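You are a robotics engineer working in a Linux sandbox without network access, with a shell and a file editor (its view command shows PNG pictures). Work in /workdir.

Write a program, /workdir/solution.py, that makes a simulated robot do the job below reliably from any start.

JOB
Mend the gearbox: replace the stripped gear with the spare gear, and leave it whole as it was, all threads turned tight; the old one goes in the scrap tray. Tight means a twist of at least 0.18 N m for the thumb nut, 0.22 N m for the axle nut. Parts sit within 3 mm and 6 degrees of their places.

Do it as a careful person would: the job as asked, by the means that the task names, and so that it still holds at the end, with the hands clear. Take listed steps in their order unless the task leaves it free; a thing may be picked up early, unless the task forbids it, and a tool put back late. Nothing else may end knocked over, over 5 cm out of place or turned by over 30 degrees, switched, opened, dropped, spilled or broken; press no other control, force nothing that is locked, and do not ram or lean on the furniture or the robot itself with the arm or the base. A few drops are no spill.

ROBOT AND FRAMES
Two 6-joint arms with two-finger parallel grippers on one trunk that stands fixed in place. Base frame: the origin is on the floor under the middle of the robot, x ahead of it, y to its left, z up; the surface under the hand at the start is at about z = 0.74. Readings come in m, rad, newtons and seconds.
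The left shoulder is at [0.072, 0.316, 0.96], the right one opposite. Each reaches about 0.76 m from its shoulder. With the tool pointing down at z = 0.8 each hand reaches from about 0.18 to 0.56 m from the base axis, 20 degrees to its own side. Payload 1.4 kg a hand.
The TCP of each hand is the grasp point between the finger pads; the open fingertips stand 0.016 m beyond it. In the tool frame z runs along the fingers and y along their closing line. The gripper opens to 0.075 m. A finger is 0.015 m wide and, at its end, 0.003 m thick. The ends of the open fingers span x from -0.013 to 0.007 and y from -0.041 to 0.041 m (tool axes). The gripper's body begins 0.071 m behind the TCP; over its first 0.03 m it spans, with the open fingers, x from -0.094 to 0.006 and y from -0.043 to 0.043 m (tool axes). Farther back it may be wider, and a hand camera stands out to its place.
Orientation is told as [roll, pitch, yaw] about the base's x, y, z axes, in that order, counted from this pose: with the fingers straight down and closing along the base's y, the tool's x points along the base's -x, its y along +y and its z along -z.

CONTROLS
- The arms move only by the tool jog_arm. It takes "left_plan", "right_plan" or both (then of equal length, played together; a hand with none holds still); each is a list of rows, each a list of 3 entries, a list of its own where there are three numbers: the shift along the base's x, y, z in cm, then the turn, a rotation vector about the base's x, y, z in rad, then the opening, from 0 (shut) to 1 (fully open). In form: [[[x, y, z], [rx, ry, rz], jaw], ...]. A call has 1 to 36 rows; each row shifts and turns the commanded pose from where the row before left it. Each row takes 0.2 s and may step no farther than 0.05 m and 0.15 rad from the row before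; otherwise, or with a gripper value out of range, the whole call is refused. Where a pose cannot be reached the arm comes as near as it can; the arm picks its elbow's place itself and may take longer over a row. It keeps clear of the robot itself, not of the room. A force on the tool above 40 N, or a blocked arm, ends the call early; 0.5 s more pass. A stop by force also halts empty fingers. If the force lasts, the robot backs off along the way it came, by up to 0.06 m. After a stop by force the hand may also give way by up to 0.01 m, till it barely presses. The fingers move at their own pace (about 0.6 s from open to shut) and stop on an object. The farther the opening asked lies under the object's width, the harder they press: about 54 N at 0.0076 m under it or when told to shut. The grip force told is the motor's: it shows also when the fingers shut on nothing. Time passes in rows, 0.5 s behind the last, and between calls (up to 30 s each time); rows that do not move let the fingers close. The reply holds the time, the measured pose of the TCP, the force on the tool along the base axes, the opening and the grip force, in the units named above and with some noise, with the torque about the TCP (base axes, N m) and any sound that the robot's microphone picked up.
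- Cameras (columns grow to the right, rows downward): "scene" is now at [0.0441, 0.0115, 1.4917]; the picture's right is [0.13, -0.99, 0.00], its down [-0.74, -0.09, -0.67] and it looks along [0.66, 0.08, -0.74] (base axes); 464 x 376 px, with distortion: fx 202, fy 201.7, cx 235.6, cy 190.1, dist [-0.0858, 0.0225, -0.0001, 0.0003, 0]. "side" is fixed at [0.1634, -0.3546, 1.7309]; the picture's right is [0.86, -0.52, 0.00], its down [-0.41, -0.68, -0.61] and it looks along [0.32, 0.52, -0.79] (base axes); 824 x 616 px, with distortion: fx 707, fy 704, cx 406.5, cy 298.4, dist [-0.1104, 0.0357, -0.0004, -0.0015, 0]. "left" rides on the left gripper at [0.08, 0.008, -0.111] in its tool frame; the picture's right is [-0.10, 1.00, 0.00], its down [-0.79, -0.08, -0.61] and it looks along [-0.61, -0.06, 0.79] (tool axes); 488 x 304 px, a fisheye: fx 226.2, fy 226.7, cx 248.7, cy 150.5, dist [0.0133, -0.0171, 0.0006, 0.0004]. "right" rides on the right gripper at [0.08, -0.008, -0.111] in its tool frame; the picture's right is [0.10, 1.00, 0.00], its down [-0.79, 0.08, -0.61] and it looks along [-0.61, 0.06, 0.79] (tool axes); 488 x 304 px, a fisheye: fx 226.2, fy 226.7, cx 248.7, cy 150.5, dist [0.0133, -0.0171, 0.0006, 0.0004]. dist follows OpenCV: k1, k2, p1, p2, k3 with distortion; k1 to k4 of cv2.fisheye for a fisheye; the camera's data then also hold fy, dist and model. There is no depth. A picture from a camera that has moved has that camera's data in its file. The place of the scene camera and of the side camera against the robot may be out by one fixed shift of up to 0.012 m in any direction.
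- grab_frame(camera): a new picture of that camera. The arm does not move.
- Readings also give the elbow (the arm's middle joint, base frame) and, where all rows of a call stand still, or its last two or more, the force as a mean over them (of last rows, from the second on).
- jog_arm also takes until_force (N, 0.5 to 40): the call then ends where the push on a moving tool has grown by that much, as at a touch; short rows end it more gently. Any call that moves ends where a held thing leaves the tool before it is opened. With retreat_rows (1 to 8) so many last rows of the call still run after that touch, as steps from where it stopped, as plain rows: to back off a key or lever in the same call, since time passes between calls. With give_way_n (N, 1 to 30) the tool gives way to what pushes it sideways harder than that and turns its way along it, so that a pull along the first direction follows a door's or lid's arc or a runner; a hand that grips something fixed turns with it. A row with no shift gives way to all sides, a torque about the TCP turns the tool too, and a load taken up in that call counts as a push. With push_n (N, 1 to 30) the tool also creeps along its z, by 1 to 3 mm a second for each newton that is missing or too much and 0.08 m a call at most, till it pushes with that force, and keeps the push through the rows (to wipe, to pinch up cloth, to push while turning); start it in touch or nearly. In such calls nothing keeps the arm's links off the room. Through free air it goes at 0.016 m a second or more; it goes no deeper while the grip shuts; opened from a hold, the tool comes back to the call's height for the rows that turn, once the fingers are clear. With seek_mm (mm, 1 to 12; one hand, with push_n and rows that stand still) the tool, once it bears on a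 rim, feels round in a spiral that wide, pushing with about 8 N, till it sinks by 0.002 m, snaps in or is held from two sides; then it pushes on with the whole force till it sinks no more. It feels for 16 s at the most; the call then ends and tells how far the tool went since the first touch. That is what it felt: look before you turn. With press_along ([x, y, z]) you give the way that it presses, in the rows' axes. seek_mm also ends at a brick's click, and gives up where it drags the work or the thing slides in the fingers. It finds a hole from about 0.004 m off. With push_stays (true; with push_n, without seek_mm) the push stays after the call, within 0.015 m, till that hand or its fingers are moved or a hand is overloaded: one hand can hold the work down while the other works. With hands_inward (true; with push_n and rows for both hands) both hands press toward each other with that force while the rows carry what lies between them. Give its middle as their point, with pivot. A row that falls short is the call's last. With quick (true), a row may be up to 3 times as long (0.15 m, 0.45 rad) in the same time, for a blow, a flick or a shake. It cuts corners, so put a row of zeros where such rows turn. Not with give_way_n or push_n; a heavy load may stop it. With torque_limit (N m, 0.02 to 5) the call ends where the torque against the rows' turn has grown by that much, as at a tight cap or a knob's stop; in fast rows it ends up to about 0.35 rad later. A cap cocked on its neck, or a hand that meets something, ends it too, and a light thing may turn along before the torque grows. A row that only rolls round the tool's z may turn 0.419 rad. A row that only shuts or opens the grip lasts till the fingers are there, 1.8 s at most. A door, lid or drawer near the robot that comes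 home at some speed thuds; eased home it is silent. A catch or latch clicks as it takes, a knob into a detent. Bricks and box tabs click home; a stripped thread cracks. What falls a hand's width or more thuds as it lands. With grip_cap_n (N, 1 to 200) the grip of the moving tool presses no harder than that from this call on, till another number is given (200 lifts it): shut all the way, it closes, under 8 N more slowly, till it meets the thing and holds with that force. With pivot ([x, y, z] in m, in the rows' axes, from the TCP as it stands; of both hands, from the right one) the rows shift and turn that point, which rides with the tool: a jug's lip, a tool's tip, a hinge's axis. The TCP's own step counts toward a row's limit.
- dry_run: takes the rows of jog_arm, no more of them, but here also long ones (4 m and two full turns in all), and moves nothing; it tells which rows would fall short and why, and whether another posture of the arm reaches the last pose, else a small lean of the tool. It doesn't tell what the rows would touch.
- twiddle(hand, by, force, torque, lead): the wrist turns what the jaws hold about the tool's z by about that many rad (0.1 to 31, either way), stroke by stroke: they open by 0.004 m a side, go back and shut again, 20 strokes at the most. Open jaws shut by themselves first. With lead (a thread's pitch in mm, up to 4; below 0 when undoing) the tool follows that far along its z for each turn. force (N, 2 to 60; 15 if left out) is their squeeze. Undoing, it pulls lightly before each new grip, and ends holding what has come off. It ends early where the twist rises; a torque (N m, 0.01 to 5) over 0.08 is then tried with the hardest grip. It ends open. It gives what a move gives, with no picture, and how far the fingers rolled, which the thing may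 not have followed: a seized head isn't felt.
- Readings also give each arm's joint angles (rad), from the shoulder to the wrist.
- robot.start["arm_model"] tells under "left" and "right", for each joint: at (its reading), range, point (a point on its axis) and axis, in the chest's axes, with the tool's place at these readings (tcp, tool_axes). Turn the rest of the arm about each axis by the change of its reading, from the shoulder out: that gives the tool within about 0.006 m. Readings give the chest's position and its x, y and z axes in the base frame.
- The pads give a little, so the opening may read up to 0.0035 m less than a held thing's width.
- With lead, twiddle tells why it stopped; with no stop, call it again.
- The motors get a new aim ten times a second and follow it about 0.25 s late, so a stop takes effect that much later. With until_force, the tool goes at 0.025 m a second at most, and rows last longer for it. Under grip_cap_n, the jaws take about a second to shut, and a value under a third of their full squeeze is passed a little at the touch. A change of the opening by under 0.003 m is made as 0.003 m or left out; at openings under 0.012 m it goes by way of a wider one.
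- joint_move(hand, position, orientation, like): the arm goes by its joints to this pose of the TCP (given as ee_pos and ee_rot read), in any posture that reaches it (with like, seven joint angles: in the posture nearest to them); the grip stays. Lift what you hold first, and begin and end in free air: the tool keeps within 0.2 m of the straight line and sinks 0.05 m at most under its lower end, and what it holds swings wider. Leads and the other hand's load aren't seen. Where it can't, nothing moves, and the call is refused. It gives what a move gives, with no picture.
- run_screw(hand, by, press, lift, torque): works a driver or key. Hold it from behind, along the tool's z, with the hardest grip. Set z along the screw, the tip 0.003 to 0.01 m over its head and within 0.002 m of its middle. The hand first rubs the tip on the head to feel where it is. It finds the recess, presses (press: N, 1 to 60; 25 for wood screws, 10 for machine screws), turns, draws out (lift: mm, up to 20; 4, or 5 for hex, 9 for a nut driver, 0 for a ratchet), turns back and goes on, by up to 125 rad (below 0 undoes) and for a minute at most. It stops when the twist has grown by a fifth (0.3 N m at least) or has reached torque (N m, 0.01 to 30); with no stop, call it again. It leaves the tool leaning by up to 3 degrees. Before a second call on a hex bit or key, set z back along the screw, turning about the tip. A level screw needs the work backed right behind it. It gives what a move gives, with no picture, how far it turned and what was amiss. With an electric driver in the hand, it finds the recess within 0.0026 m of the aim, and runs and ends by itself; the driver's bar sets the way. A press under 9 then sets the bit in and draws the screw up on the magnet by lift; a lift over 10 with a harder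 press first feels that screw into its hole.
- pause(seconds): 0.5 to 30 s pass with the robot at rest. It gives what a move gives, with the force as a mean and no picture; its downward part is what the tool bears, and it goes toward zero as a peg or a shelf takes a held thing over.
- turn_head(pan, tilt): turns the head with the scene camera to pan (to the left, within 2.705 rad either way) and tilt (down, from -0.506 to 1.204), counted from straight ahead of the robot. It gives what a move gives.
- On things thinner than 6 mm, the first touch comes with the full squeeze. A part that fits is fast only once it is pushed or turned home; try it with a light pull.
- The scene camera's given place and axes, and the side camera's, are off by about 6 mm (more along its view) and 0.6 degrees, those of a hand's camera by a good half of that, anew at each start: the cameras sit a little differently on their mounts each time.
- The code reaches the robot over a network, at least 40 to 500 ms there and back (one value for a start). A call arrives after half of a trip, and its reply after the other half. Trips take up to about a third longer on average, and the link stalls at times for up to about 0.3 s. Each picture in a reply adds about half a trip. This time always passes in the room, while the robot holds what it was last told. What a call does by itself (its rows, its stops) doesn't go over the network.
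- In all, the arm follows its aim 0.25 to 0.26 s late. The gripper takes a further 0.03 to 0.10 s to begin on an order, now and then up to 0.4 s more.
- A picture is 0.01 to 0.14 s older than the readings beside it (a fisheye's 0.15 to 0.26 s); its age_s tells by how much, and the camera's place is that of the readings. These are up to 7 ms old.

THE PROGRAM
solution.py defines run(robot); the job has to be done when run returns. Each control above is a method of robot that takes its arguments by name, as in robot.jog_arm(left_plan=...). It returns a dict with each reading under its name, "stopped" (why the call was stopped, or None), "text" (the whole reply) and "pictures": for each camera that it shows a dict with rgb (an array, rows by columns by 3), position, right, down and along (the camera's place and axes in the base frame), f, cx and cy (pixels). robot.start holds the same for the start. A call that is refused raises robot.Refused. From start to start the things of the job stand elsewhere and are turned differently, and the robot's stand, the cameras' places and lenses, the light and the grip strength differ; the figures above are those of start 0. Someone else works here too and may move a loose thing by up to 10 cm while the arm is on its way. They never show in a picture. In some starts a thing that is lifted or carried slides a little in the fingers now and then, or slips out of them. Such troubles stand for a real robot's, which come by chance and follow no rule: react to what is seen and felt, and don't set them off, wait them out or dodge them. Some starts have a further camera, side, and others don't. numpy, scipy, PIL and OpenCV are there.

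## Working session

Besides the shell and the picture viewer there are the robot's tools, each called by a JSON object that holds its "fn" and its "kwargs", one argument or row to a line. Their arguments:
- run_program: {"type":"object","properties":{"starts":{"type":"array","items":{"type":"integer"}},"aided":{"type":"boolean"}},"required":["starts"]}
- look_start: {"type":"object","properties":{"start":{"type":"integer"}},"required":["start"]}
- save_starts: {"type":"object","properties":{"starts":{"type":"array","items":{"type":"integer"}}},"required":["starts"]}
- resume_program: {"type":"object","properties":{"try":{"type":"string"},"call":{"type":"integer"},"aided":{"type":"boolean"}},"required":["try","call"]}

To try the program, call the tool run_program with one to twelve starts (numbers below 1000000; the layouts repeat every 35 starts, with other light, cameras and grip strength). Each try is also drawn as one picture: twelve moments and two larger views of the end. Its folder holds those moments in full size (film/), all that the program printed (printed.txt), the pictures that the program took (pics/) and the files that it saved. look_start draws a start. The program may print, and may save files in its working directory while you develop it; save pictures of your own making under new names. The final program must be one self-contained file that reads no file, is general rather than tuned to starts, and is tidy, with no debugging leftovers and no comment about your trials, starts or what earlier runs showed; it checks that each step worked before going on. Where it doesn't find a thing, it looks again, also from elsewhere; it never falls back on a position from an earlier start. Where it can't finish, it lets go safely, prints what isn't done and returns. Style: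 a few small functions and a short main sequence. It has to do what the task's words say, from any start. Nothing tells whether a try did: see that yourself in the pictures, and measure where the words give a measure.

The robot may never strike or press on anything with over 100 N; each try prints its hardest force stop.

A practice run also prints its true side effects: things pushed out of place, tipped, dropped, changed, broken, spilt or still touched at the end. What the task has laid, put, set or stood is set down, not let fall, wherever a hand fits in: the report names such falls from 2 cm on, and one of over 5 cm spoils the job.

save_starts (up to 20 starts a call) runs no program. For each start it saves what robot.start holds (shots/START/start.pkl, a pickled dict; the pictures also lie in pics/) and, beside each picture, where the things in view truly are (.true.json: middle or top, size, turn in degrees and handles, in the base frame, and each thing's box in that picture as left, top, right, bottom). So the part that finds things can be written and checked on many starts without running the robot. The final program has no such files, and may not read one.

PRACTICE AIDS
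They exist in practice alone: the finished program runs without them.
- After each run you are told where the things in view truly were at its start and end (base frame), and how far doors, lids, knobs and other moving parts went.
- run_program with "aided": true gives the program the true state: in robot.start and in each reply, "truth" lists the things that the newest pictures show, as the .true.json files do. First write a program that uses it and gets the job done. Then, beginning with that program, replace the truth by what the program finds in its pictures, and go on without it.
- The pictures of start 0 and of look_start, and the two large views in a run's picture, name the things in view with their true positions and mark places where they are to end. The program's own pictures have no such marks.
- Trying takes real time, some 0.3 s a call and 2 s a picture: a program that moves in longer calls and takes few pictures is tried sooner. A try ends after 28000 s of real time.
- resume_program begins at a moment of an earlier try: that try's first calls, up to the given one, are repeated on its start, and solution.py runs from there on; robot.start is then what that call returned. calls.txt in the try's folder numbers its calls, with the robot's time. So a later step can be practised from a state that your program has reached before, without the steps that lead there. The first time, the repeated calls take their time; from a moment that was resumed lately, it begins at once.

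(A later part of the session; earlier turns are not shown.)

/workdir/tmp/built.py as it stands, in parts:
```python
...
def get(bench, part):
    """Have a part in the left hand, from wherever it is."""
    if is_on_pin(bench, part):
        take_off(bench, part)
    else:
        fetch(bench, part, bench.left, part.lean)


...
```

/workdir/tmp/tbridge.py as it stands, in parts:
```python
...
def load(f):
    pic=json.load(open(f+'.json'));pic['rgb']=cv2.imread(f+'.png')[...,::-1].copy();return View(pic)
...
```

```bash
cd /workdir; sed -n 894,1112p solution.py; sed -n 1739,1880p solution.py
```

```text
# ---------------------------------------------------------------- the bench: what stands where, and getting about

# how far a pose may be out, in shift and turn
ON_SEAT = np.array([0, 0, 0, 0, 0, 0.1])
ON_TABLE = np.array([0.005, 0.005, 0, 0, 0, 0.1])
PARKED = np.array([0.0007, 0.0007, 0, 0, 0, 0.02])
ON_PIN = np.array([0.0007, 0.0007, 0.003, 0.02, 0.02, 0.03])
IN_HAND = np.array([0.0015, 0.002, 0, 0.03, 0.03, 0.05])
TAUGHT = np.array([0.0015, 0.0015, 0.001, 0.006, 0.006, 0.006])
TRACKED, ADRIFT = np.repeat([0.003, 0.015], 3), np.repeat([0.01, 0.06], 3)
NEAR, WIDE = (8, 3, 2), (22, 10, 4, 2)
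PAD = np.array([0, 0, 0.008])
CELL, MAP_CORNER, MAP_SIZE = 0.002, np.array([0.0, -0.7]), np.array([500, 750])
EMPTY, FINGERTIPS = 0.004, 0.016


def grasp_pose(part, p, yaw, lean=0.0):
    return hand_pose(p + [0, 0, part.grip_z - PAD[2] + 0.007 * lean ** 2], yaw, lean) @ pose(-PAD)


def cells(X):
    return tuple(np.clip(np.round((X[:, :2] - MAP_CORNER) / CELL).astype(int), 0, MAP_SIZE - 1).T)


def height_map(parts, margin):
    """How high things reach within margin of each cell of the table."""
    heights = np.full(MAP_SIZE, TABLE_Z, np.float32)
    for part in parts:
        X = apply(part.T, part.points).astype(np.float32)
        np.maximum.at(heights, cells(X), X[:, 2])
    return cv2.dilate(heights, cv2.getStructuringElement(cv2.MORPH_ELLIPSE, (2 * round(margin / CELL) + 1,) * 2))


def lift_needed(heights, tool, opening):
    """How much higher a hand has to be to clear everything: its fingertips barely, its body well."""
    points = hand_points(opening)
    X = apply(tool, points)
    return max(0, (heights[cells(X)] + np.clip(0.004 - 0.15 * points[:, 2], 0, 0.014) - X[:, 2]).max())


class Bench:
    """What is known of the things on the table, and the arms' ways of looking and moving among them.

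    The hands steer by the mounted and the parked parts. reserved holds stand-ins for parts that are yet to be parked,
    taken those for spots that proved not to be free, and barred the poses that a hand could not get to."""

    def __init__(self, robot):
        self.robot, self.parts = robot, make_parts()
        self.left, self.right = self.arms = Arm(robot, 'left'), Arm(robot, 'right')
        self.frame, self.mounted, self.parked = self.parts['frame'], [], []
        self.held = self.holder = self.in_hand = None
        self.taught, self.reserved, self.taken, self.barred = {}, {}, [], []

    def standing(self, *without):
        return [part for part in self.parts.values() if part.T is not None and part not in (self.held, *without)]

    def loosen(self, part):
        """Steer by this part no longer."""
        self.mounted, self.parked = ([p for p in parts if p is not part] for parts in (self.mounted, self.parked))

    def seat(self, part):
        return self.frame.T @ part.seat

    def hand_yaw(self, part):
        """The left hand's yaw for gripping the part on its seat."""
        bearing = self.left.chain.bearing(self.seat(part)[:3, 3])
        return bearing + np.clip(wrapped(yaw_of(self.frame.T) + part.hand_yaw - bearing), -1.85, 1.75)

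    def has_room(self, arm, tool, opening, heights, margins):
        """Whether a hand can get to this pose: clear of things, the robot, the leaning leaflet and the left wall."""
        x, y, z = apply(tool, hand_points(opening)).T
        axle, gap, motor = self.frame.T[:3, 3], margins.gap, arm.motor_points(tool)
        far = np.maximum(axle[0] + 0.106 + 0.5 * (z - TABLE_Z), tool[0, 3] + 0.062)
        inside = (x - gap > np.where(z < 0.815, 0.175, 0.105)) & (x + gap < far)
        return (np.all(inside & (y + gap < axle[1] + 0.28)) and lift_needed(heights, tool, opening) < 0.004
                and np.all(motor[:, 2] > heights[cells(motor)] + 0.005)
                and all(norm((T - tool)[:2, 3]) > 0.025 or norm(difference(T, tool)[3:]) > 0.35 for T in self.barred)
                and arm.shortfall(tool, margins) < 0.01 and arm.shortfall(raised(tool, 0.04), BARELY) < 0.03
                and not (x.min() < 0.22 and arm.meets_robot(pose([-0.009 - gap, 0, -0.015]) @ tool)))

    def fit(self, view, arm, part=None, slack=TRACKED, reach=NEAR):
        """Correct the arm's pose, and that of one loose part, from a picture of that arm's."""
        fitted = self.mounted + self.parked + [part] * bool(part)
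        for p in fitted:
            p.slack = ON_TABLE if p is part else PARKED * (p in self.parked)
        if self.held:
            self.held.T = arm.tool @ self.in_hand
        view.T = arm.tool @ arm.mount
        align(view, fitted, self.standing(*fitted), arm.tool[:3, 3], slack, reach, self.held)
        arm.correct(view.T @ inv(arm.mount))

    def gearbox_found(self):
        shown = sum(part.shown for part in self.mounted)
        return sum(part.found * part.shown for part in self.mounted) / shown if shown > 60 else None

    def belief(self, arm):
        return arm.error, {part: part.T for part in self.standing()}

    def believe(self, arm, belief):
        arm.error, poses = belief
        for part, T in poses.items():
            part.T = T

    def look(self, arm, taught=None):
        """Take a picture and fit what is known to it, ever more widely if the gearbox is not where it was thought.

        taught is the arm's error at an earlier visit to this place, where it had a better view."""
        arm.error, usual = (arm.error, TRACKED) if taught is None else (taught, TAUGHT)
        view, before = arm.view(), self.belief(arm)
        best, to_beat = before, SEEN
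        for attempt, (slack, reach) in enumerate(((usual, NEAR), (ADRIFT, WIDE), (ADRIFT, NEAR))):
            if attempt == 2:
                arm.correct(swivelled(view, self.standing()) @ inv(arm.mount))
            self.fit(view, arm, None, slack, reach)
            found = self.gearbox_found() or float(attempt == 0)
            if found > to_beat:
                best, to_beat = self.belief(arm), found + 0.08
            self.believe(arm, best if to_beat > 0.6 or attempt == 2 else before)
            view.T = arm.tool @ arm.mount
            if to_beat > 0.6:
                break
        return view

    def overview(self):
        return View(self.robot.grab_frame(camera='scene')['pictures']['scene'])

    def check_hold(self, arm, taught=None):
        """See how the held part sits in the fingers, in which it may have turned or slid; return the picture."""
        part, view = self.held, self.look(arm, taught)
        others = [p.stand_in(inv(arm.tool) @ p.T) for p in self.standing()]
        between_fingers = max(0.005, FINGERTIPS - apply(self.in_hand, part.points)[:, 2].min())
        guesses = [raised(self.in_hand, slide) for slide in (*np.arange(0, between_fingers, 0.0025), -0.0025, -0.005)]
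        view.T = arm.mount
        examine(view, part, guesses, others, IN_HAND)
        self.in_hand = part.T if part.found > 0.3 else self.in_hand
        view.T, part.T, arm.point = arm.tool @ arm.mount, arm.tool @ self.in_hand, self.in_hand[:3, 3]
        return view

    def check_grip(self, arm):
        if arm is self.holder and (arm.dropped or arm.width < EMPTY):
            part, T = self.release(), arm.tool @ self.in_hand
            below = height_map(self.standing(part), 0.004)[cells(T[None, :3, 3])][0]
            part.T, part.upset = upright([*T[:2, 3], below], yaw_of(T)), True
            raise Failed(f'the {part.name} left the fingers')

    def move(self, arm, *poses, **options):
        """Go through poses in free air; fail if something is in the way or the held part is gone."""
        stopped = None if arm.go(*poses, **options) else arm.stopped
        if stopped:
            arm.resync()
        self.check_grip(arm)
        if stopped:
            self.barred.append(poses[-1])
            raise Failed(f'the {arm.side} arm was stopped: {stopped}')

    def travel(self, arm, goal):
        """Go to a pose, with the other arm at rest."""
        self.rest(self.right if arm is self.left else self.left)
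        self.carry(arm, goal)

    def carry(self, arm, goal):
        """Go to a pose over all that is in the way, or may have been put there, and no higher than that needs."""
        way, points = arm.way(goal), hand_points(max(arm.width, arm.opening))
        if arm is self.holder:
            points = np.vstack([points, apply(self.in_hand, self.held.hull)])
        unknown = 0 if len(way) < 5 else 0.025 if arm is self.holder else 0.065
        heights = np.maximum(height_map(self.standing(), 0.012), TABLE_Z + unknown)
        start, end = way[[0, -1], 2]
        X = [apply(hand_pose(w[:3], *w[3:]), points) for w in way]
        need = np.maximum(way[:, 2] + 0.02 + [(heights[cells(x)] - x[:, 2]).max() for x in X], min(start, end))
        need[0], need[-1] = max(need[0], start), max(need[-1], end)
        need = ndimage.maximum_filter1d(need, 7)
        way[:, 2] = np.minimum(np.maximum.accumulate(need), np.maximum.accumulate(need[::-1])[::-1])
        across = [hand_pose(w[:3], *w[3:]) for w in way]
        if way[0, 2] > start + 0.004:
            self.move(arm, across[0], speed=0.015)
        self.move(arm, *across)
        if way[-1, 2] > end + 0.004:
            self.move(arm, goal, speed=0.012)
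        arm.resync()
        self.check_grip(arm)

    def rest(self, arm):
        goal = hand_pose([0.3, 0.316 * arm.sign, 0.95], 0)
        if norm((goal - arm.tool)[:3, 3]) > 0.03:
            self.carry(arm, goal)

    def trim(self, arm, goal, tolerance, in_height=0.002):
        """Nudge the working point level with the table till it is over where goal has it."""
        for _ in range(2):
            off = apply(goal, arm.point) - apply(arm.tool, arm.point)
            if abs(off[2]) > in_height or norm(off[:2]) > 0.004:
                self.move(arm, goal, speed=0.006)
            elif norm(off[:2]) > tolerance:
                arm.nudge(off)

    def hold(self, arm, part):
        """Note that the shut fingers have the part, which they have centred."""
        self.loosen(part)
        self.held, self.holder, self.in_hand = part, arm, inv(arm.tool) @ part.T
        self.in_hand[1, 3] -= apply(self.in_hand, np.array([0, 0, part.waists[0][0]]))[1]
        arm.point, arm.load, arm.dropped = self.in_hand[:3, 3], part.weight, False

    def release(self):
        """Note that the hand bears its part no longer, and return that part."""
        part, arm = self.held, self.holder
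        self.held, self.holder, arm.point, arm.load = None, None, np.zeros(3), 0.0
        return part

    def let_go(self, arm):
        """Open the fingers with no strain left in the arm, and draw them up."""
        arm.resync()
        arm.grip(min(arm.width + 0.018, OPEN))
        if self.held:
            self.release()
        self.move(arm, raised(arm.tool, 0.028), speed=0.01)


# ---------------------------------------------------------------- finding the things
# ---------------------------------------------------------------- the steps of the job

ORDER = ['spare gear', 'output gear', 'bridge', 'far thumb nut', 'near thumb nut', 'wheel', 'spacer', 'axle nut']
TRAY_FLOOR = 0.004


def survey(bench):
    """Wake both arms, find the gearbox, the spare gear and the tray, and plan the holds and the parking."""
    parts = bench.parts
    for arm in (bench.right, bench.left):
        wake(bench, arm)
    find_gearbox(bench)
    square_up(bench)
    parts['output gear'].T = upright(parts['output gear'].T[:3, 3], yaw_of(parts['wheel'].T))
    bench.travel(bench.left, hand_pose([0.26, bench.frame.T[1, 3] + 0.1, 0.97], 0))
    for name in ('tray', 'spare gear'):
        parts[name].T = next(upright_poses(bench, parts[name]), None)
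    for name in ORDER + ['stripped gear']:
        plan_hold(bench, parts[name])
    for name in ('wheel', 'bridge', 'output gear'):
        reserve_spot(bench, parts[name])


def take_off(bench, part):
    """Take a part off the gearbox and end holding it."""
    if part.pitch:
        unscrew(bench, part)
    else:
        approach(bench, part, bench.hand_yaw(part))
        bench.taught[part] = bench.left.error
        take(bench, bench.left, part, part.width)
    lift_off(bench)


def get(bench, part):
    """Have a part in the left hand, from wherever it is."""
    if is_on_pin(bench, part):
        take_off(bench, part)
    else:
        fetch(bench, part, bench.left, part.lean)


def put_aside(bench, part):
    """Park a part; one that is off the gearbox but can't be had is left for later."""
    try:
        get(bench, part)
        park(bench, bench.left, part.lean)
    except Lost as trouble:
        print(f'For now, {trouble}.')


def way_into_tray(bench, part, tray):
    """Arm, yaw and lean with which a part can be stood in the tray, and where: short of its middle if that is far."""
    heights = height_map(bench.standing(part, tray), EASY.gap)
    aims = [(ROOMY, 0), (ROOMY, 0.01), (EASY, 0.012), (BARELY, 0.015)]
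    holds = [(arm, lean) for leans in ((0, 30, 42), (52,)) for arm in bench.arms for lean in np.radians(leans)]
    as_held = [(bench.holder, lean_of(inv(bench.in_hand)))] if bench.held else []
    for (margins, short), (arm, lean) in [*product(aims[:-1], as_held), *product(aims, holds)]:
        offset = rotation([0, 0, arm.chain.bearing(tray.T[:3, 3])]) @ [-short, 0, TRAY_FLOOR]
        yaw = grasp_yaw(bench, arm, lean, part, pose(offset) @ tray.T, heights, margins)
        if yaw is not None:
            return arm, yaw, lean, offset
    raise Failed('the scrap tray is out of reach')


def put_in_tray(bench, part):
    """Stand a part in the tray, with a new grip if need be; False if the tray is not where it was thought."""
    tray = bench.parts['tray']
    for _ in range(5):
        guess, (arm, yaw, lean, offset) = tray.T, way_into_tray(bench, part, tray)
        if bench.holder is not arm or abs(lean_of(inv(bench.in_hand)) - lean) > 0.2:
            if bench.held:
                park(bench, arm, lean)
            fetch(bench, part, arm, lean)
            continue
        in_tray = lambda: upright(tray.T[:3, 3] + offset, yaw - yaw_of(inv(bench.in_hand)))
        bench.travel(arm, raised(in_tray(), 0.045) @ inv(bench.in_hand))
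        bench.check_hold(arm)
        if not sight(bench, arm, tray, WIDE):
            return False
        if norm((tray.T - guess)[:2, 3]) < 0.012 and set_down(bench, in_tray()):
            return True
    return False


def is_in_tray(bench, part):
    """Whether the head's camera, with the hands out of its way, shows the part in the tray."""
    withdraw(bench)
    view, tray = bench.overview(), bench.parts['tray']
    if tray.T is None:
        return False
    seen = likely_poses(view, tray, tray.T[:3, 3], 0.06, bench.standing(part, tray))
    tray.T = seen[0][1] if seen and seen[0][0] > 0.35 else tray.T
    return any(norm(p[:2] - tray.T[:2, 3]) < 0.055 for p in stray_places(view, part, bench.standing(part)))


def scrap(bench, part):
    """Get the stripped gear into the tray, from wherever it is."""
    tray = bench.parts['tray']
    if is_on_pin(bench, part):
        take_off(bench, part)
    elif is_in_tray(bench, part):
        return
    for tray.T in upright_poses(bench, tray):
        if put_in_tray(bench, part):
            break
    if not is_in_tray(bench, part):
        raise Failed(f'the {part.name} is not in the tray')


def note_turn(bench, part):
    overlook(bench)
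    if not examine(bench.look(bench.left), part, [part.T], bench.standing(part), ON_SEAT):
        raise Failed(f'the teeth of the {part.name} do not show')


def put_on(bench, part):
    """Fetch a part, put it on its seat, a nut turned tight, and see that it sits there."""
    get(bench, part)
    (screw_on if part.pitch else slide_on)(bench, part)
    if not is_seated(bench, part):
        overlook(bench)
        if not is_seated(bench, part):
            raise Failed(f'the {part.name} is not on its seat')
    part.T = upright(bench.seat(part)[:3, 3], yaw_of(bench.seat(part) if part.is_long else part.T))
    bench.mounted.append(part)


def free_hands(bench):
    """Park what is held, to be looked at closely when it is next needed, and open a hand that is shut."""
    for arm in bench.arms:
        arm.resync()
        if arm is bench.holder:
            part = bench.held
            if norm((apply(arm.tool, arm.point) - bench.seat(part)[:3, 3])[:2]) < 0.01:
                lift_off(bench)
            park(bench, arm, part.lean)
            part.upset = True
        if arm.opening == 0:
            arm.grip(np.clip(arm.width + 0.015, 0.04, OPEN))
```

```bash
cd /workdir; sed -n 256,515p solution.py
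```

```text
# ---------------------------------------------------------------- laying shapes on a picture's edges

SEEN = 0.4  # the share of its edges from which on a thing counts as seen


def normals(view, X, along):
    """Normals of edge points in the picture, and how many pixels of edge each point stands for."""
    tangent = (view.project(X + 0.05 * along) - view.project(X)) * 20
    return unit(tangent[:, ::-1] * [-1, 1] + 1e-9), norm(tangent)


def visible_edges(view, parts, others):
    """The parts' edge points that show: places, normals, materials either side, weights and owners."""
    eye = view.T[:3, 3]
    lines = [(i, apply(T, line)) for i, part in enumerate(parts) for solid, T in placed([part])
             for line in solid.lines((eye - T[:3, 3]) @ T[:3, :3])]
    X, along = np.vstack([(l[1:] + l[:-1]) / 2 for _, l in lines]), np.vstack([np.diff(l, axis=0) for _, l in lines])
    owner = np.concatenate([np.full(len(l) - 1, i) for i, l in lines])
    uv, (normal, length) = view.project(X), normals(view, X, along)
    i = np.flatnonzero(view.is_free(uv + 2 * normal) & view.is_free(uv - 2 * normal))
    i = i[cast(parts + others, eye, unit(X[i] - eye))[0] > norm(X[i] - eye) - 0.0012]
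    sides = np.array([cast(parts + others, eye, view.rays(uv[i] + s * normal[i]))[1] for s in (-1.8, 1.8)])
    weight = np.minimum(length[i] / 2.5, 1) * np.where(sides[0] == sides[1], 0.4, 1)
    return X[i], normal[i], sides, weight, owner[i]


def find_edges(view, X, normal, sides, reach):
    """The best few edges in the picture across each point: their offsets in pixels, and their scores."""
    s = np.arange(-reach - 2, reach + 2.1, 0.5)
    grid = view.project(X)[:, None] + s[None, :, None] * normal[:, None]
    dx, dy = sample(view.dx, grid), sample(view.dy, grid)
    across = norm(dx * normal[:, :1, None] + dy * normal[:, 1:, None])
    total = np.sqrt((dx ** 2 + dy ** 2).sum(2)) + 1e-3
    free = view.is_free(grid)
    fit = [view.likeness[(*view.pixels(grid), material[:, None])] * free for material in sides]
    here = across[:, 4:-4]
    score = (here >= across[:, 3:-5]) * (here > across[:, 5:-3]) * ramp(here, 2, 14) * (across / total)[:, 4:-4] ** 4
    score *= (0.05 + fit[0][:, :-8]) * (0.05 + fit[1][:, 8:]) * free[:, 4:-4]
    before, after = across[:, 2:-6], across[:, 6:-2]
    offset = s[4:-4] + np.clip(0.5 * (after - before) / np.maximum(2 * here - before - after, 1e-3), -0.5, 0.5)
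    best = np.argsort(-score, 1)[:, :4]
    return np.take_along_axis(offset, best, 1), np.take_along_axis(score, best, 1)


def jacobian(view, X, normal, pivot):
    uv = view.project(X)
    G = np.stack([((view.project(X + 1e-5 * e) - uv) * normal).sum(1) for e in np.eye(3)], 1) / 1e-5
    return np.hstack([G, np.cross(X - pivot, G)])


def match(offset, score, predicted, sigma):
    """How surely each point has an edge near its predicted offset, and where that is."""
    p = score * np.exp(-0.5 * ((offset - predicted[:, None]) / sigma) ** 2)
    total = p.sum(1) + 1e-12
    return total / (total + 0.1), (p * offset).sum(1) / total


def settle(J, edges, weight, slack, so_far, reach):
    """The step that lays the points on the edges found, trusting ever nearer ones only; and how surely each lies."""
    step = np.zeros(len(slack))
    for sigma in np.repeat(np.geomspace(reach / 2, 0.6, 6), 3):
        sure, target = match(*edges, J @ step, sigma)
        Jw = J.T * sure * weight / (sigma ** 2 + 1)
        step = np.linalg.solve(Jw @ J + np.diag(slack ** -2), Jw @ target - so_far / slack ** 2)
    return step, sure


def align(view, parts, others, pivot, slack, reach=(8, 3, 2), held=None):
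    """Move the camera (about pivot) and the parts, each within its slack, till the parts' edges lie on the picture's.

    held moves with the camera. Notes in each part how much of its edges should show and what share was found."""
    if not parts:
        return
    slack = np.concatenate([slack] + [part.slack for part in parts]) + 1e-6
    so_far = np.zeros(len(slack))
    for part in parts:
        part.shown = part.found = 0.0
    for r in reach:
        X, normal, sides, weight, owner = visible_edges(view, parts, others + [held] * bool(held))
        if len(X) < 8:
            return
        J = np.zeros((len(X), 1 + len(parts), 6))
        J[:, 0] = -jacobian(view, X, normal, pivot)
        J[range(len(X)), 1 + owner] = jacobian(view, X, normal, np.array([part.T[:3, 3] for part in parts])[owner])
        step, sure = settle(J.reshape(len(X), -1), find_edges(view, X, normal, sides, r), weight, slack, so_far, r)
        so_far += step
        for thing in [view] + [held] * bool(held):
            thing.T = twist(step[:6], pivot) @ thing.T
        for i, (part, d) in enumerate(zip(parts, step[6:].reshape(-1, 6))):
            part.T, part.shown = moved(part.T, d), weight[owner == i].sum()
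            part.found = (sure * weight)[owner == i].sum() / (part.shown + 1)


def lay_on(view, part, others, slack, reach=(8, 3, 2)):
    """Fit one part to a picture whose camera is placed already."""
    part.slack = slack
    align(view, [part], others, view.T[:3, 3], np.zeros(6), reach)


def swivelled(view, parts):
    """The camera's pose, panned and tilted to where the parts best cover their own colours in the picture."""
    eye, rays = view.T[:3, 3], view.rays(np.argwhere(view.free[::4, ::4])[:, ::-1] * 4.0)
    material = cast(parts, eye, rays)[1]
    rays, material = rays[material != TABLE], material[material != TABLE]
    evidence = view.likeness * (1 - view.likeness[..., :1])
    turns = [rotation(view.T[:3, :2] @ angles) for angles in product(np.linspace(-0.14, 0.14, 29), repeat=2)]
    R = max(turns, key=lambda R: evidence[(*view.pixels(view.project(eye + rays @ R)), material)].sum())
    return pose(eye, R @ view.T[:3, :3])


def agreement(view, part, others):
    """The share of a part's edges that the picture has where the part is thought to be."""
    X, normal, sides, weight, _ = visible_edges(view, [part], others)
    if len(X) < 8:
        return 0.0
    return match(*find_edges(view, X, normal, sides, 2), np.zeros(len(X)), 1.0)[0] @ weight / (weight.sum() + 1)


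def find_turn(view, part, others):
    """Turn a part, and slide a long one lengthwise, to where its teeth, lobes or holes fit clearly better, if any."""
    width, length = np.ptp(part.points[:, :2], axis=0)
    slides = max(0, int((length - width) / 0.004)) * part.is_long
    turns = wrapped(np.arange(0, part.period - 1e-6, np.pi if part.is_long else 0.0015 / part.radius), part.period)
    start, fits, clearly = part.T, [], 0.03 if part.is_long else 0.012
    for turn, k in product(turns, range(-slides, slides + 1)):
        part.T = start @ upright([0, 0.002 * k, 0], turn)
        fits.append((agreement(view, part, others) - clearly * (abs(turn) > 0.1 or abs(k) > 1), part.T))
    part.T = max(fits, key=lambda fit: fit[0], default=(0, start))[1]


def examine(view, part, guesses, others, slack):
    """Fit a part from the best of some guesses at its pose, the first being the likeliest; whether it shows."""
    fits = []
    for guess in guesses:
        part.T = guess
        lay_on(view, part, others, slack)
        strain = np.sum((difference(part.T, guess) / (slack + 1e-4))[:5] ** 2)
        fits.append((part.found - 0.02 * strain - 0.05 * bool(fits), part.T))
    part.T = max(fits, key=lambda fit: fit[0])[1]
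    if not part.is_long:
        find_turn(view, part, others)
    lay_on(view, part, others, slack / 2, (3, 2))
    return part.found > SEEN and part.shown > 15


# ---------------------------------------------------------------- finding things

STEP = 0.003


def square(half):
    n = int(half / STEP)
    return np.moveaxis(np.mgrid[-n:n + 1, -n:n + 1], 0, -1) * STEP


def footprint(part, yaw):
    """The part's materials as seen from above, the cells that show it, and a ring of cells around it."""
    gap = 0.003 + np.ptp(part.solids[0].z) / 2
    cells, known = square(part.radius + gap + 0.012), part.T
    part.T = upright(yaw=yaw)
    rays = unit(np.insert(cells.reshape(-1, 2), 2, -10.0, 1))
    material = cast([part], np.array([0, 0, 10.0]), rays)[1].reshape(cells.shape[:2])
    part.T, away = known, ndimage.distance_transform_edt(~ndimage.binary_fill_holes(material != TABLE)) * STEP
    return material, material != TABLE, (away > gap) & (away < gap + 0.01)


def likely_poses(view, part, centre, span, others, backdrop=TABLE):
    """Scores and upright poses, level with centre and within span of it, where the picture looks most like the part."""
    middle, eye = part.solids[0].z.mean() + 0.003, view.T[:3, 3]
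    grid = np.insert(square(span + part.radius), 2, middle, 2) + centre
    uv, hidden = view.project(grid), np.isfinite(cast(others, eye, unit(grid - eye).reshape(-1, 3))[0])
    free = (view.is_free(uv) & ~hidden.reshape(grid.shape[:2])).astype(np.float32)
    like = view.likeness[view.pixels(uv)] * free[..., None]
    like[..., 1:ANY] *= 1 - like[..., :1]
    total = lambda image, cells: cv2.filter2D(image, -1, cells.astype(np.float32), borderType=cv2.BORDER_CONSTANT)
    yaws, scores = np.arange(16 if part.is_long else 1) * np.pi / 16, []
    for yaw in yaws:
        material, inside, ring = footprint(part, yaw)
        fit = sum(total(like[..., m], material == m) for m in np.unique(material[inside]))
        around = total(like[..., backdrop], ring) / (total(free, ring) * 0.8 + ring.sum() * 0.2)
        scores.append(fit / (total(free, inside) * 0.6 + inside.sum() * 0.4) * around ** 2)
    best, turn = np.max(scores, 0), yaws[np.argmax(scores, 0)]
    peaks = np.argwhere((best == ndimage.maximum_filter(best, 15)) & (best > 0.12))
    peaks = [tuple(ij) for ij in peaks if all(norm(grid[tuple(ij)][:2] - p.T[:2, 3]) > 0.02 for p in others)]
    peaks = sorted(peaks, key=lambda ij: -best[ij])[:3]
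    return [(best[ij], upright(grid[ij] - [0, 0, middle], turn[ij])) for ij in peaks]


def is_bare(view, X, others):
    """Whether the picture shows plain table under the points X, as far as the known things let it be seen."""
    under = view.project(X * [1, 1, 0] + [0, 0, TABLE_Z])
    region = cv2.fillPoly(np.zeros_like(view.free), [cv2.convexHull(np.round(under).astype(np.int32))], 1)
    odd = cv2.dilate(region, np.ones((13, 13))) * view.free * (view.likeness[..., TABLE] < 0.3)
    rows, columns = np.nonzero(odd)
    odd[rows, columns] = np.isinf(cast(others, view.T[:3, 3], view.rays(np.c_[columns, rows].astype(float)))[0])
    return ndimage.binary_opening(odd, np.ones((7, 7))).sum() < 100


def stray_places(view, part, others):
    """Places, on the table or on other things, where the picture has a part's colour that nothing known explains."""
    eye, body = view.T[:3, 3], part.solids[0]
    rays = view.rays(np.argwhere(np.ones_like(view.free))[:, ::-1].astype(float))
    depth, expected = cast(others, eye, rays)
    depth = np.minimum(depth, (eye[2] - TABLE_Z) / np.maximum(-rays[:, 2], 0.1))
    like = view.likeness.reshape(len(rays), -1)
    odd = like[:, body.material] * (1 - like[range(len(rays)), expected]) * (1 - like[:, TABLE])
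    blobs = ndimage.label(ndimage.binary_opening(odd.reshape(view.free.shape) * view.free > 0.4, np.ones((3, 3))))[0]
    for pixels in ndimage.value_indices(blobs.ravel(), ignore_value=0).values():
        distance, ray = np.percentile(depth[pixels], 20), unit(rays[pixels].mean(0))
        if 0.15 < len(pixels[0]) * (distance / view.f[0]) ** 2 / cv2.contourArea(body.outline.astype(np.float32)) < 2.5:
            yield eye + ray * (distance + part.middle[2] / ray[2])


def colour_gain(view, part, others):
    """By how much the part's outline holds its own colours rather than those of what would show without it."""
    eye, uv = view.T[:3, 3], view.project(apply(part.T, part.points[::5]))
    uv = uv[view.is_free(uv)]
    (near, own), (far, other) = (cast(things, eye, view.rays(uv)) for things in ([part], others))
    like, shows = view.likeness[view.pixels(uv)], np.flatnonzero(near < far)
    return (like[shows, own[shows]] - like[shows, other[shows]]).sum() / (len(shows) + 5)


def lies(part, middle):
    """Poses, upright and upside down first, in which a part may lie about its middle."""
    turns = np.arange(8 if part.is_long else 1) * np.pi / 8
    for tilt, count in zip(np.radians([0, 180, 35, 65, 90, 115, 145]), (1, 1, 6, 8, 12, 8, 6)):
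        for angles in product(np.arange(count) * 2 * np.pi / count, [tilt], turns):
            yield pose(middle, Rot.from_euler('ZYZ', angles).as_matrix()) @ pose(-part.middle)


def fit_lie(views, part, T, others, slack, reach):
    """Fit a part to each picture in turn, beginning at T; its score, its pose and whether the pictures bear it out."""
    part.T, scores = T, []
    for view in views:
        ray, gap = part.T[:3, 3] - view.T[:3, 3], apply(part.T, part.points)[:, 2].min() - TABLE_Z
        if gap < 0.02:
            part.T = pose(-ray * gap / ray[2]) @ part.T
        lay_on(view, part, others, np.repeat(slack, 3), reach)
        scores.append((part.found, np.sqrt(part.shown), colour_gain(view, part, others)))
    found, size, colour = np.transpose(scores)
    return (found * size) @ (1 + colour), part.T, found.mean() > 0.35 and colour.max() > 0.3


def find_lie(views, part, p, others):
    """The pose of a part that lies in any way near p, if these pictures show it."""
    fits = []
    for view in views:
        q = min(stray_places(view, part, others), key=lambda q: norm(q - p), default=p + 1)
        if norm(q - p) < 0.05:
            reach = (int(max(4, 0.35 * view.f[0] * part.radius / norm(q - view.T[:3, 3]))), 4, 2)
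            rough = [fit_lie([view], part, T, others, (0.005, 0.2), reach) for T in lies(part, q)]
            for _, part.T, _ in rough[:2] + sorted(rough[2:], key=lambda fit: -fit[0])[:6]:
                find_turn(view, part, others)
                T = fit_lie(views, part, part.T, others, (0.003, 0.1), (4, 2))[1]
                fits.append(fit_lie(views, part, T, others, (0.002, 0.05), (3, 2)))
    _, T, borne_out = max(fits, key=lambda fit: fit[0], default=(0, None, False))
    return T if borne_out else None


# ---------------------------------------------------------------- the things of the job (sizes in mm)
```

```bash
cd /workdir; python3 - <<'E'
import pickle,glob,numpy as np
np.set_printoptions(precision=3,suppress=True,linewidth=200)
log,views=pickle.load(open(glob.glob('runs/068_start266*/log.pkl')[0],'rb'))
def tr(r,name):
    for t in r['truth'] or []:
        if t['name']==name: return np.round(t.get('centre',t.get('top')),3)
last=None
for r in views:
    T=r['poses'].get('spare gear'); S=r['poses'].get('spacer')
    p=None if T is None else tuple(float(v) for v in np.round(T[:3,3],3))
    t=tr(r,'spare gear'); s=tr(r,'spacer')
    key=(p,None if t is None else tuple(t), None if s is None else tuple(np.round(s,2)))
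    if key!=last and t is not None and s is not None: print(r['n'],r['tag'],r['side'],'believed gear',p,'true',t,'| spacer true',s,'believed',None if S is None else S[:3,3])
    if t is not None and s is not None: last=key
E
```

```text
13  left believed gear None true [0.631 0.232 0.754] | spacer true [0.457 0.35  0.877] believed [0.461 0.352 0.873]
33  left believed gear (0.62, 0.24, 0.74) true [0.631 0.232 0.754] | spacer true [0.457 0.35  0.877] believed [0.457 0.35  0.873]
114 spacer left believed gear (0.62, 0.24, 0.74) true [0.631 0.232 0.754] | spacer true [0.455 0.35  0.9  ] believed [0.456 0.35  0.896]
123  left believed gear (0.62, 0.24, 0.74) true [0.645 0.209 0.754] | spacer true [0.64  0.253 0.744] believed None
521  left believed gear (0.62, 0.24, 0.74) true [0.646 0.197 0.754] | spacer true [0.64  0.253 0.744] believed None
1718 spare gear left believed gear (0.647, 0.196, 0.74) true [0.646 0.197 0.754] | spacer true [0.64  0.253 0.744] believed [0.451 0.488 0.753]
1723 spare gear left believed gear (0.658, 0.18, 0.74) true [0.646 0.197 0.754] | spacer true [0.64  0.253 0.744] believed [0.451 0.488 0.753]
1726 spare gear left believed gear (0.657, 0.179, 0.74) true [0.646 0.197 0.754] | spacer true [0.64  0.253 0.744] believed [0.451 0.488 0.753]
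1732 spare gear left believed gear (0.65, 0.182, 0.761) true [0.639 0.196 0.77 ] | spacer true [0.64  0.253 0.744] believed [0.451 0.488 0.753]
1737 spare gear is_bare True left believed gear (0.54, 0.16, 0.782) true [0.532 0.176 0.794] | spacer true [0.64  0.253 0.744] believed [0.451 0.488 0.753]
1746 spare gear left believed gear (0.537, 0.172, 0.74) true [0.535 0.171 0.754] | spacer true [0.64  0.253 0.744] believed [0.451 0.488 0.753]
1758 spare gear left believed gear (0.458, 0.301, 0.83) true [0.458 0.3   0.844] | spacer true [0.64  0.253 0.744] believed [0.451 0.488 0.753]
1760 spare gear left believed gear (0.46, 0.306, 0.817) true [0.46  0.306 0.83 ] | spacer true [0.64  0.253 0.744] believed [0.451 0.488 0.753]
1769  left believed gear (0.458, 0.307, 0.772) true [0.457 0.307 0.786] | spacer true [0.64  0.253 0.744] believed [0.451 0.488 0.753]
2306 spacer left believed gear (0.458, 0.307, 0.772) true [0.457 0.307 0.787] | spacer true [0.64  0.253 0.744] believed [0.633 0.229 0.74 ]
2311  left believed gear (0.458, 0.307, 0.772) true [0.457 0.307 0.786] | spacer true [0.64  0.253 0.744] believed None
2377 spacer left believed gear (0.458, 0.307, 0.772) true [0.457 0.307 0.787] | spacer true [0.64  0.253 0.744] believed [0.645 0.238 0.74 ]
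2382 spacer left believed gear (0.458, 0.307, 0.772) true [0.457 0.307 0.786] | spacer true [0.64  0.253 0.744] believed [0.637 0.238 0.74 ]
2489 spacer left believed gear (0.458, 0.307, 0.772) true [0.457 0.307 0.786] | spacer true [0.637 0.253 0.761] believed [0.649 0.268 0.759]
2494 spacer is_bare True left believed gear (0.458, 0.307, 0.772) true [0.457 0.307 0.786] | spacer true [0.468 0.154 0.782] believed [0.471 0.155 0.777]
2503 spacer left believed gear (0.458, 0.307, 0.772) true [0.457 0.307 0.786] | spacer true [0.478 0.157 0.744] believed [0.478 0.156 0.74 ]
2513 spacer left believed gear (0.458, 0.307, 0.772) true [0.457 0.307 0.786] | spacer true [0.459 0.339 0.911] believed [0.459 0.339 0.908]
2515 spacer left believed gear (0.458, 0.307, 0.772) true [0.457 0.307 0.786] | spacer true [0.459 0.348 0.901] believed [0.459 0.348 0.898]
2537  left believed gear (0.458, 0.307, 0.772) true [0.457 0.307 0.786] | spacer true [0.457 0.351 0.877] believed [0.457 0.35  0.873]
2857 spacer left believed gear (0.458, 0.307, 0.772) true [0.457 0.307 0.786] | spacer true [0.455 0.35  0.9  ] believed [0.456 0.35  0.897]
2863 spacer is_bare True left believed gear (0.458, 0.307, 0.772) true [0.457 0.307 0.786] | spacer true [0.363 0.286 0.784] believed [0.364 0.286 0.781]
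2872  left believed gear (0.458, 0.307, 0.772) true [0.457 0.307 0.786] | spacer true [0.36  0.283 0.744] believed [0.36  0.281 0.74 ]
```

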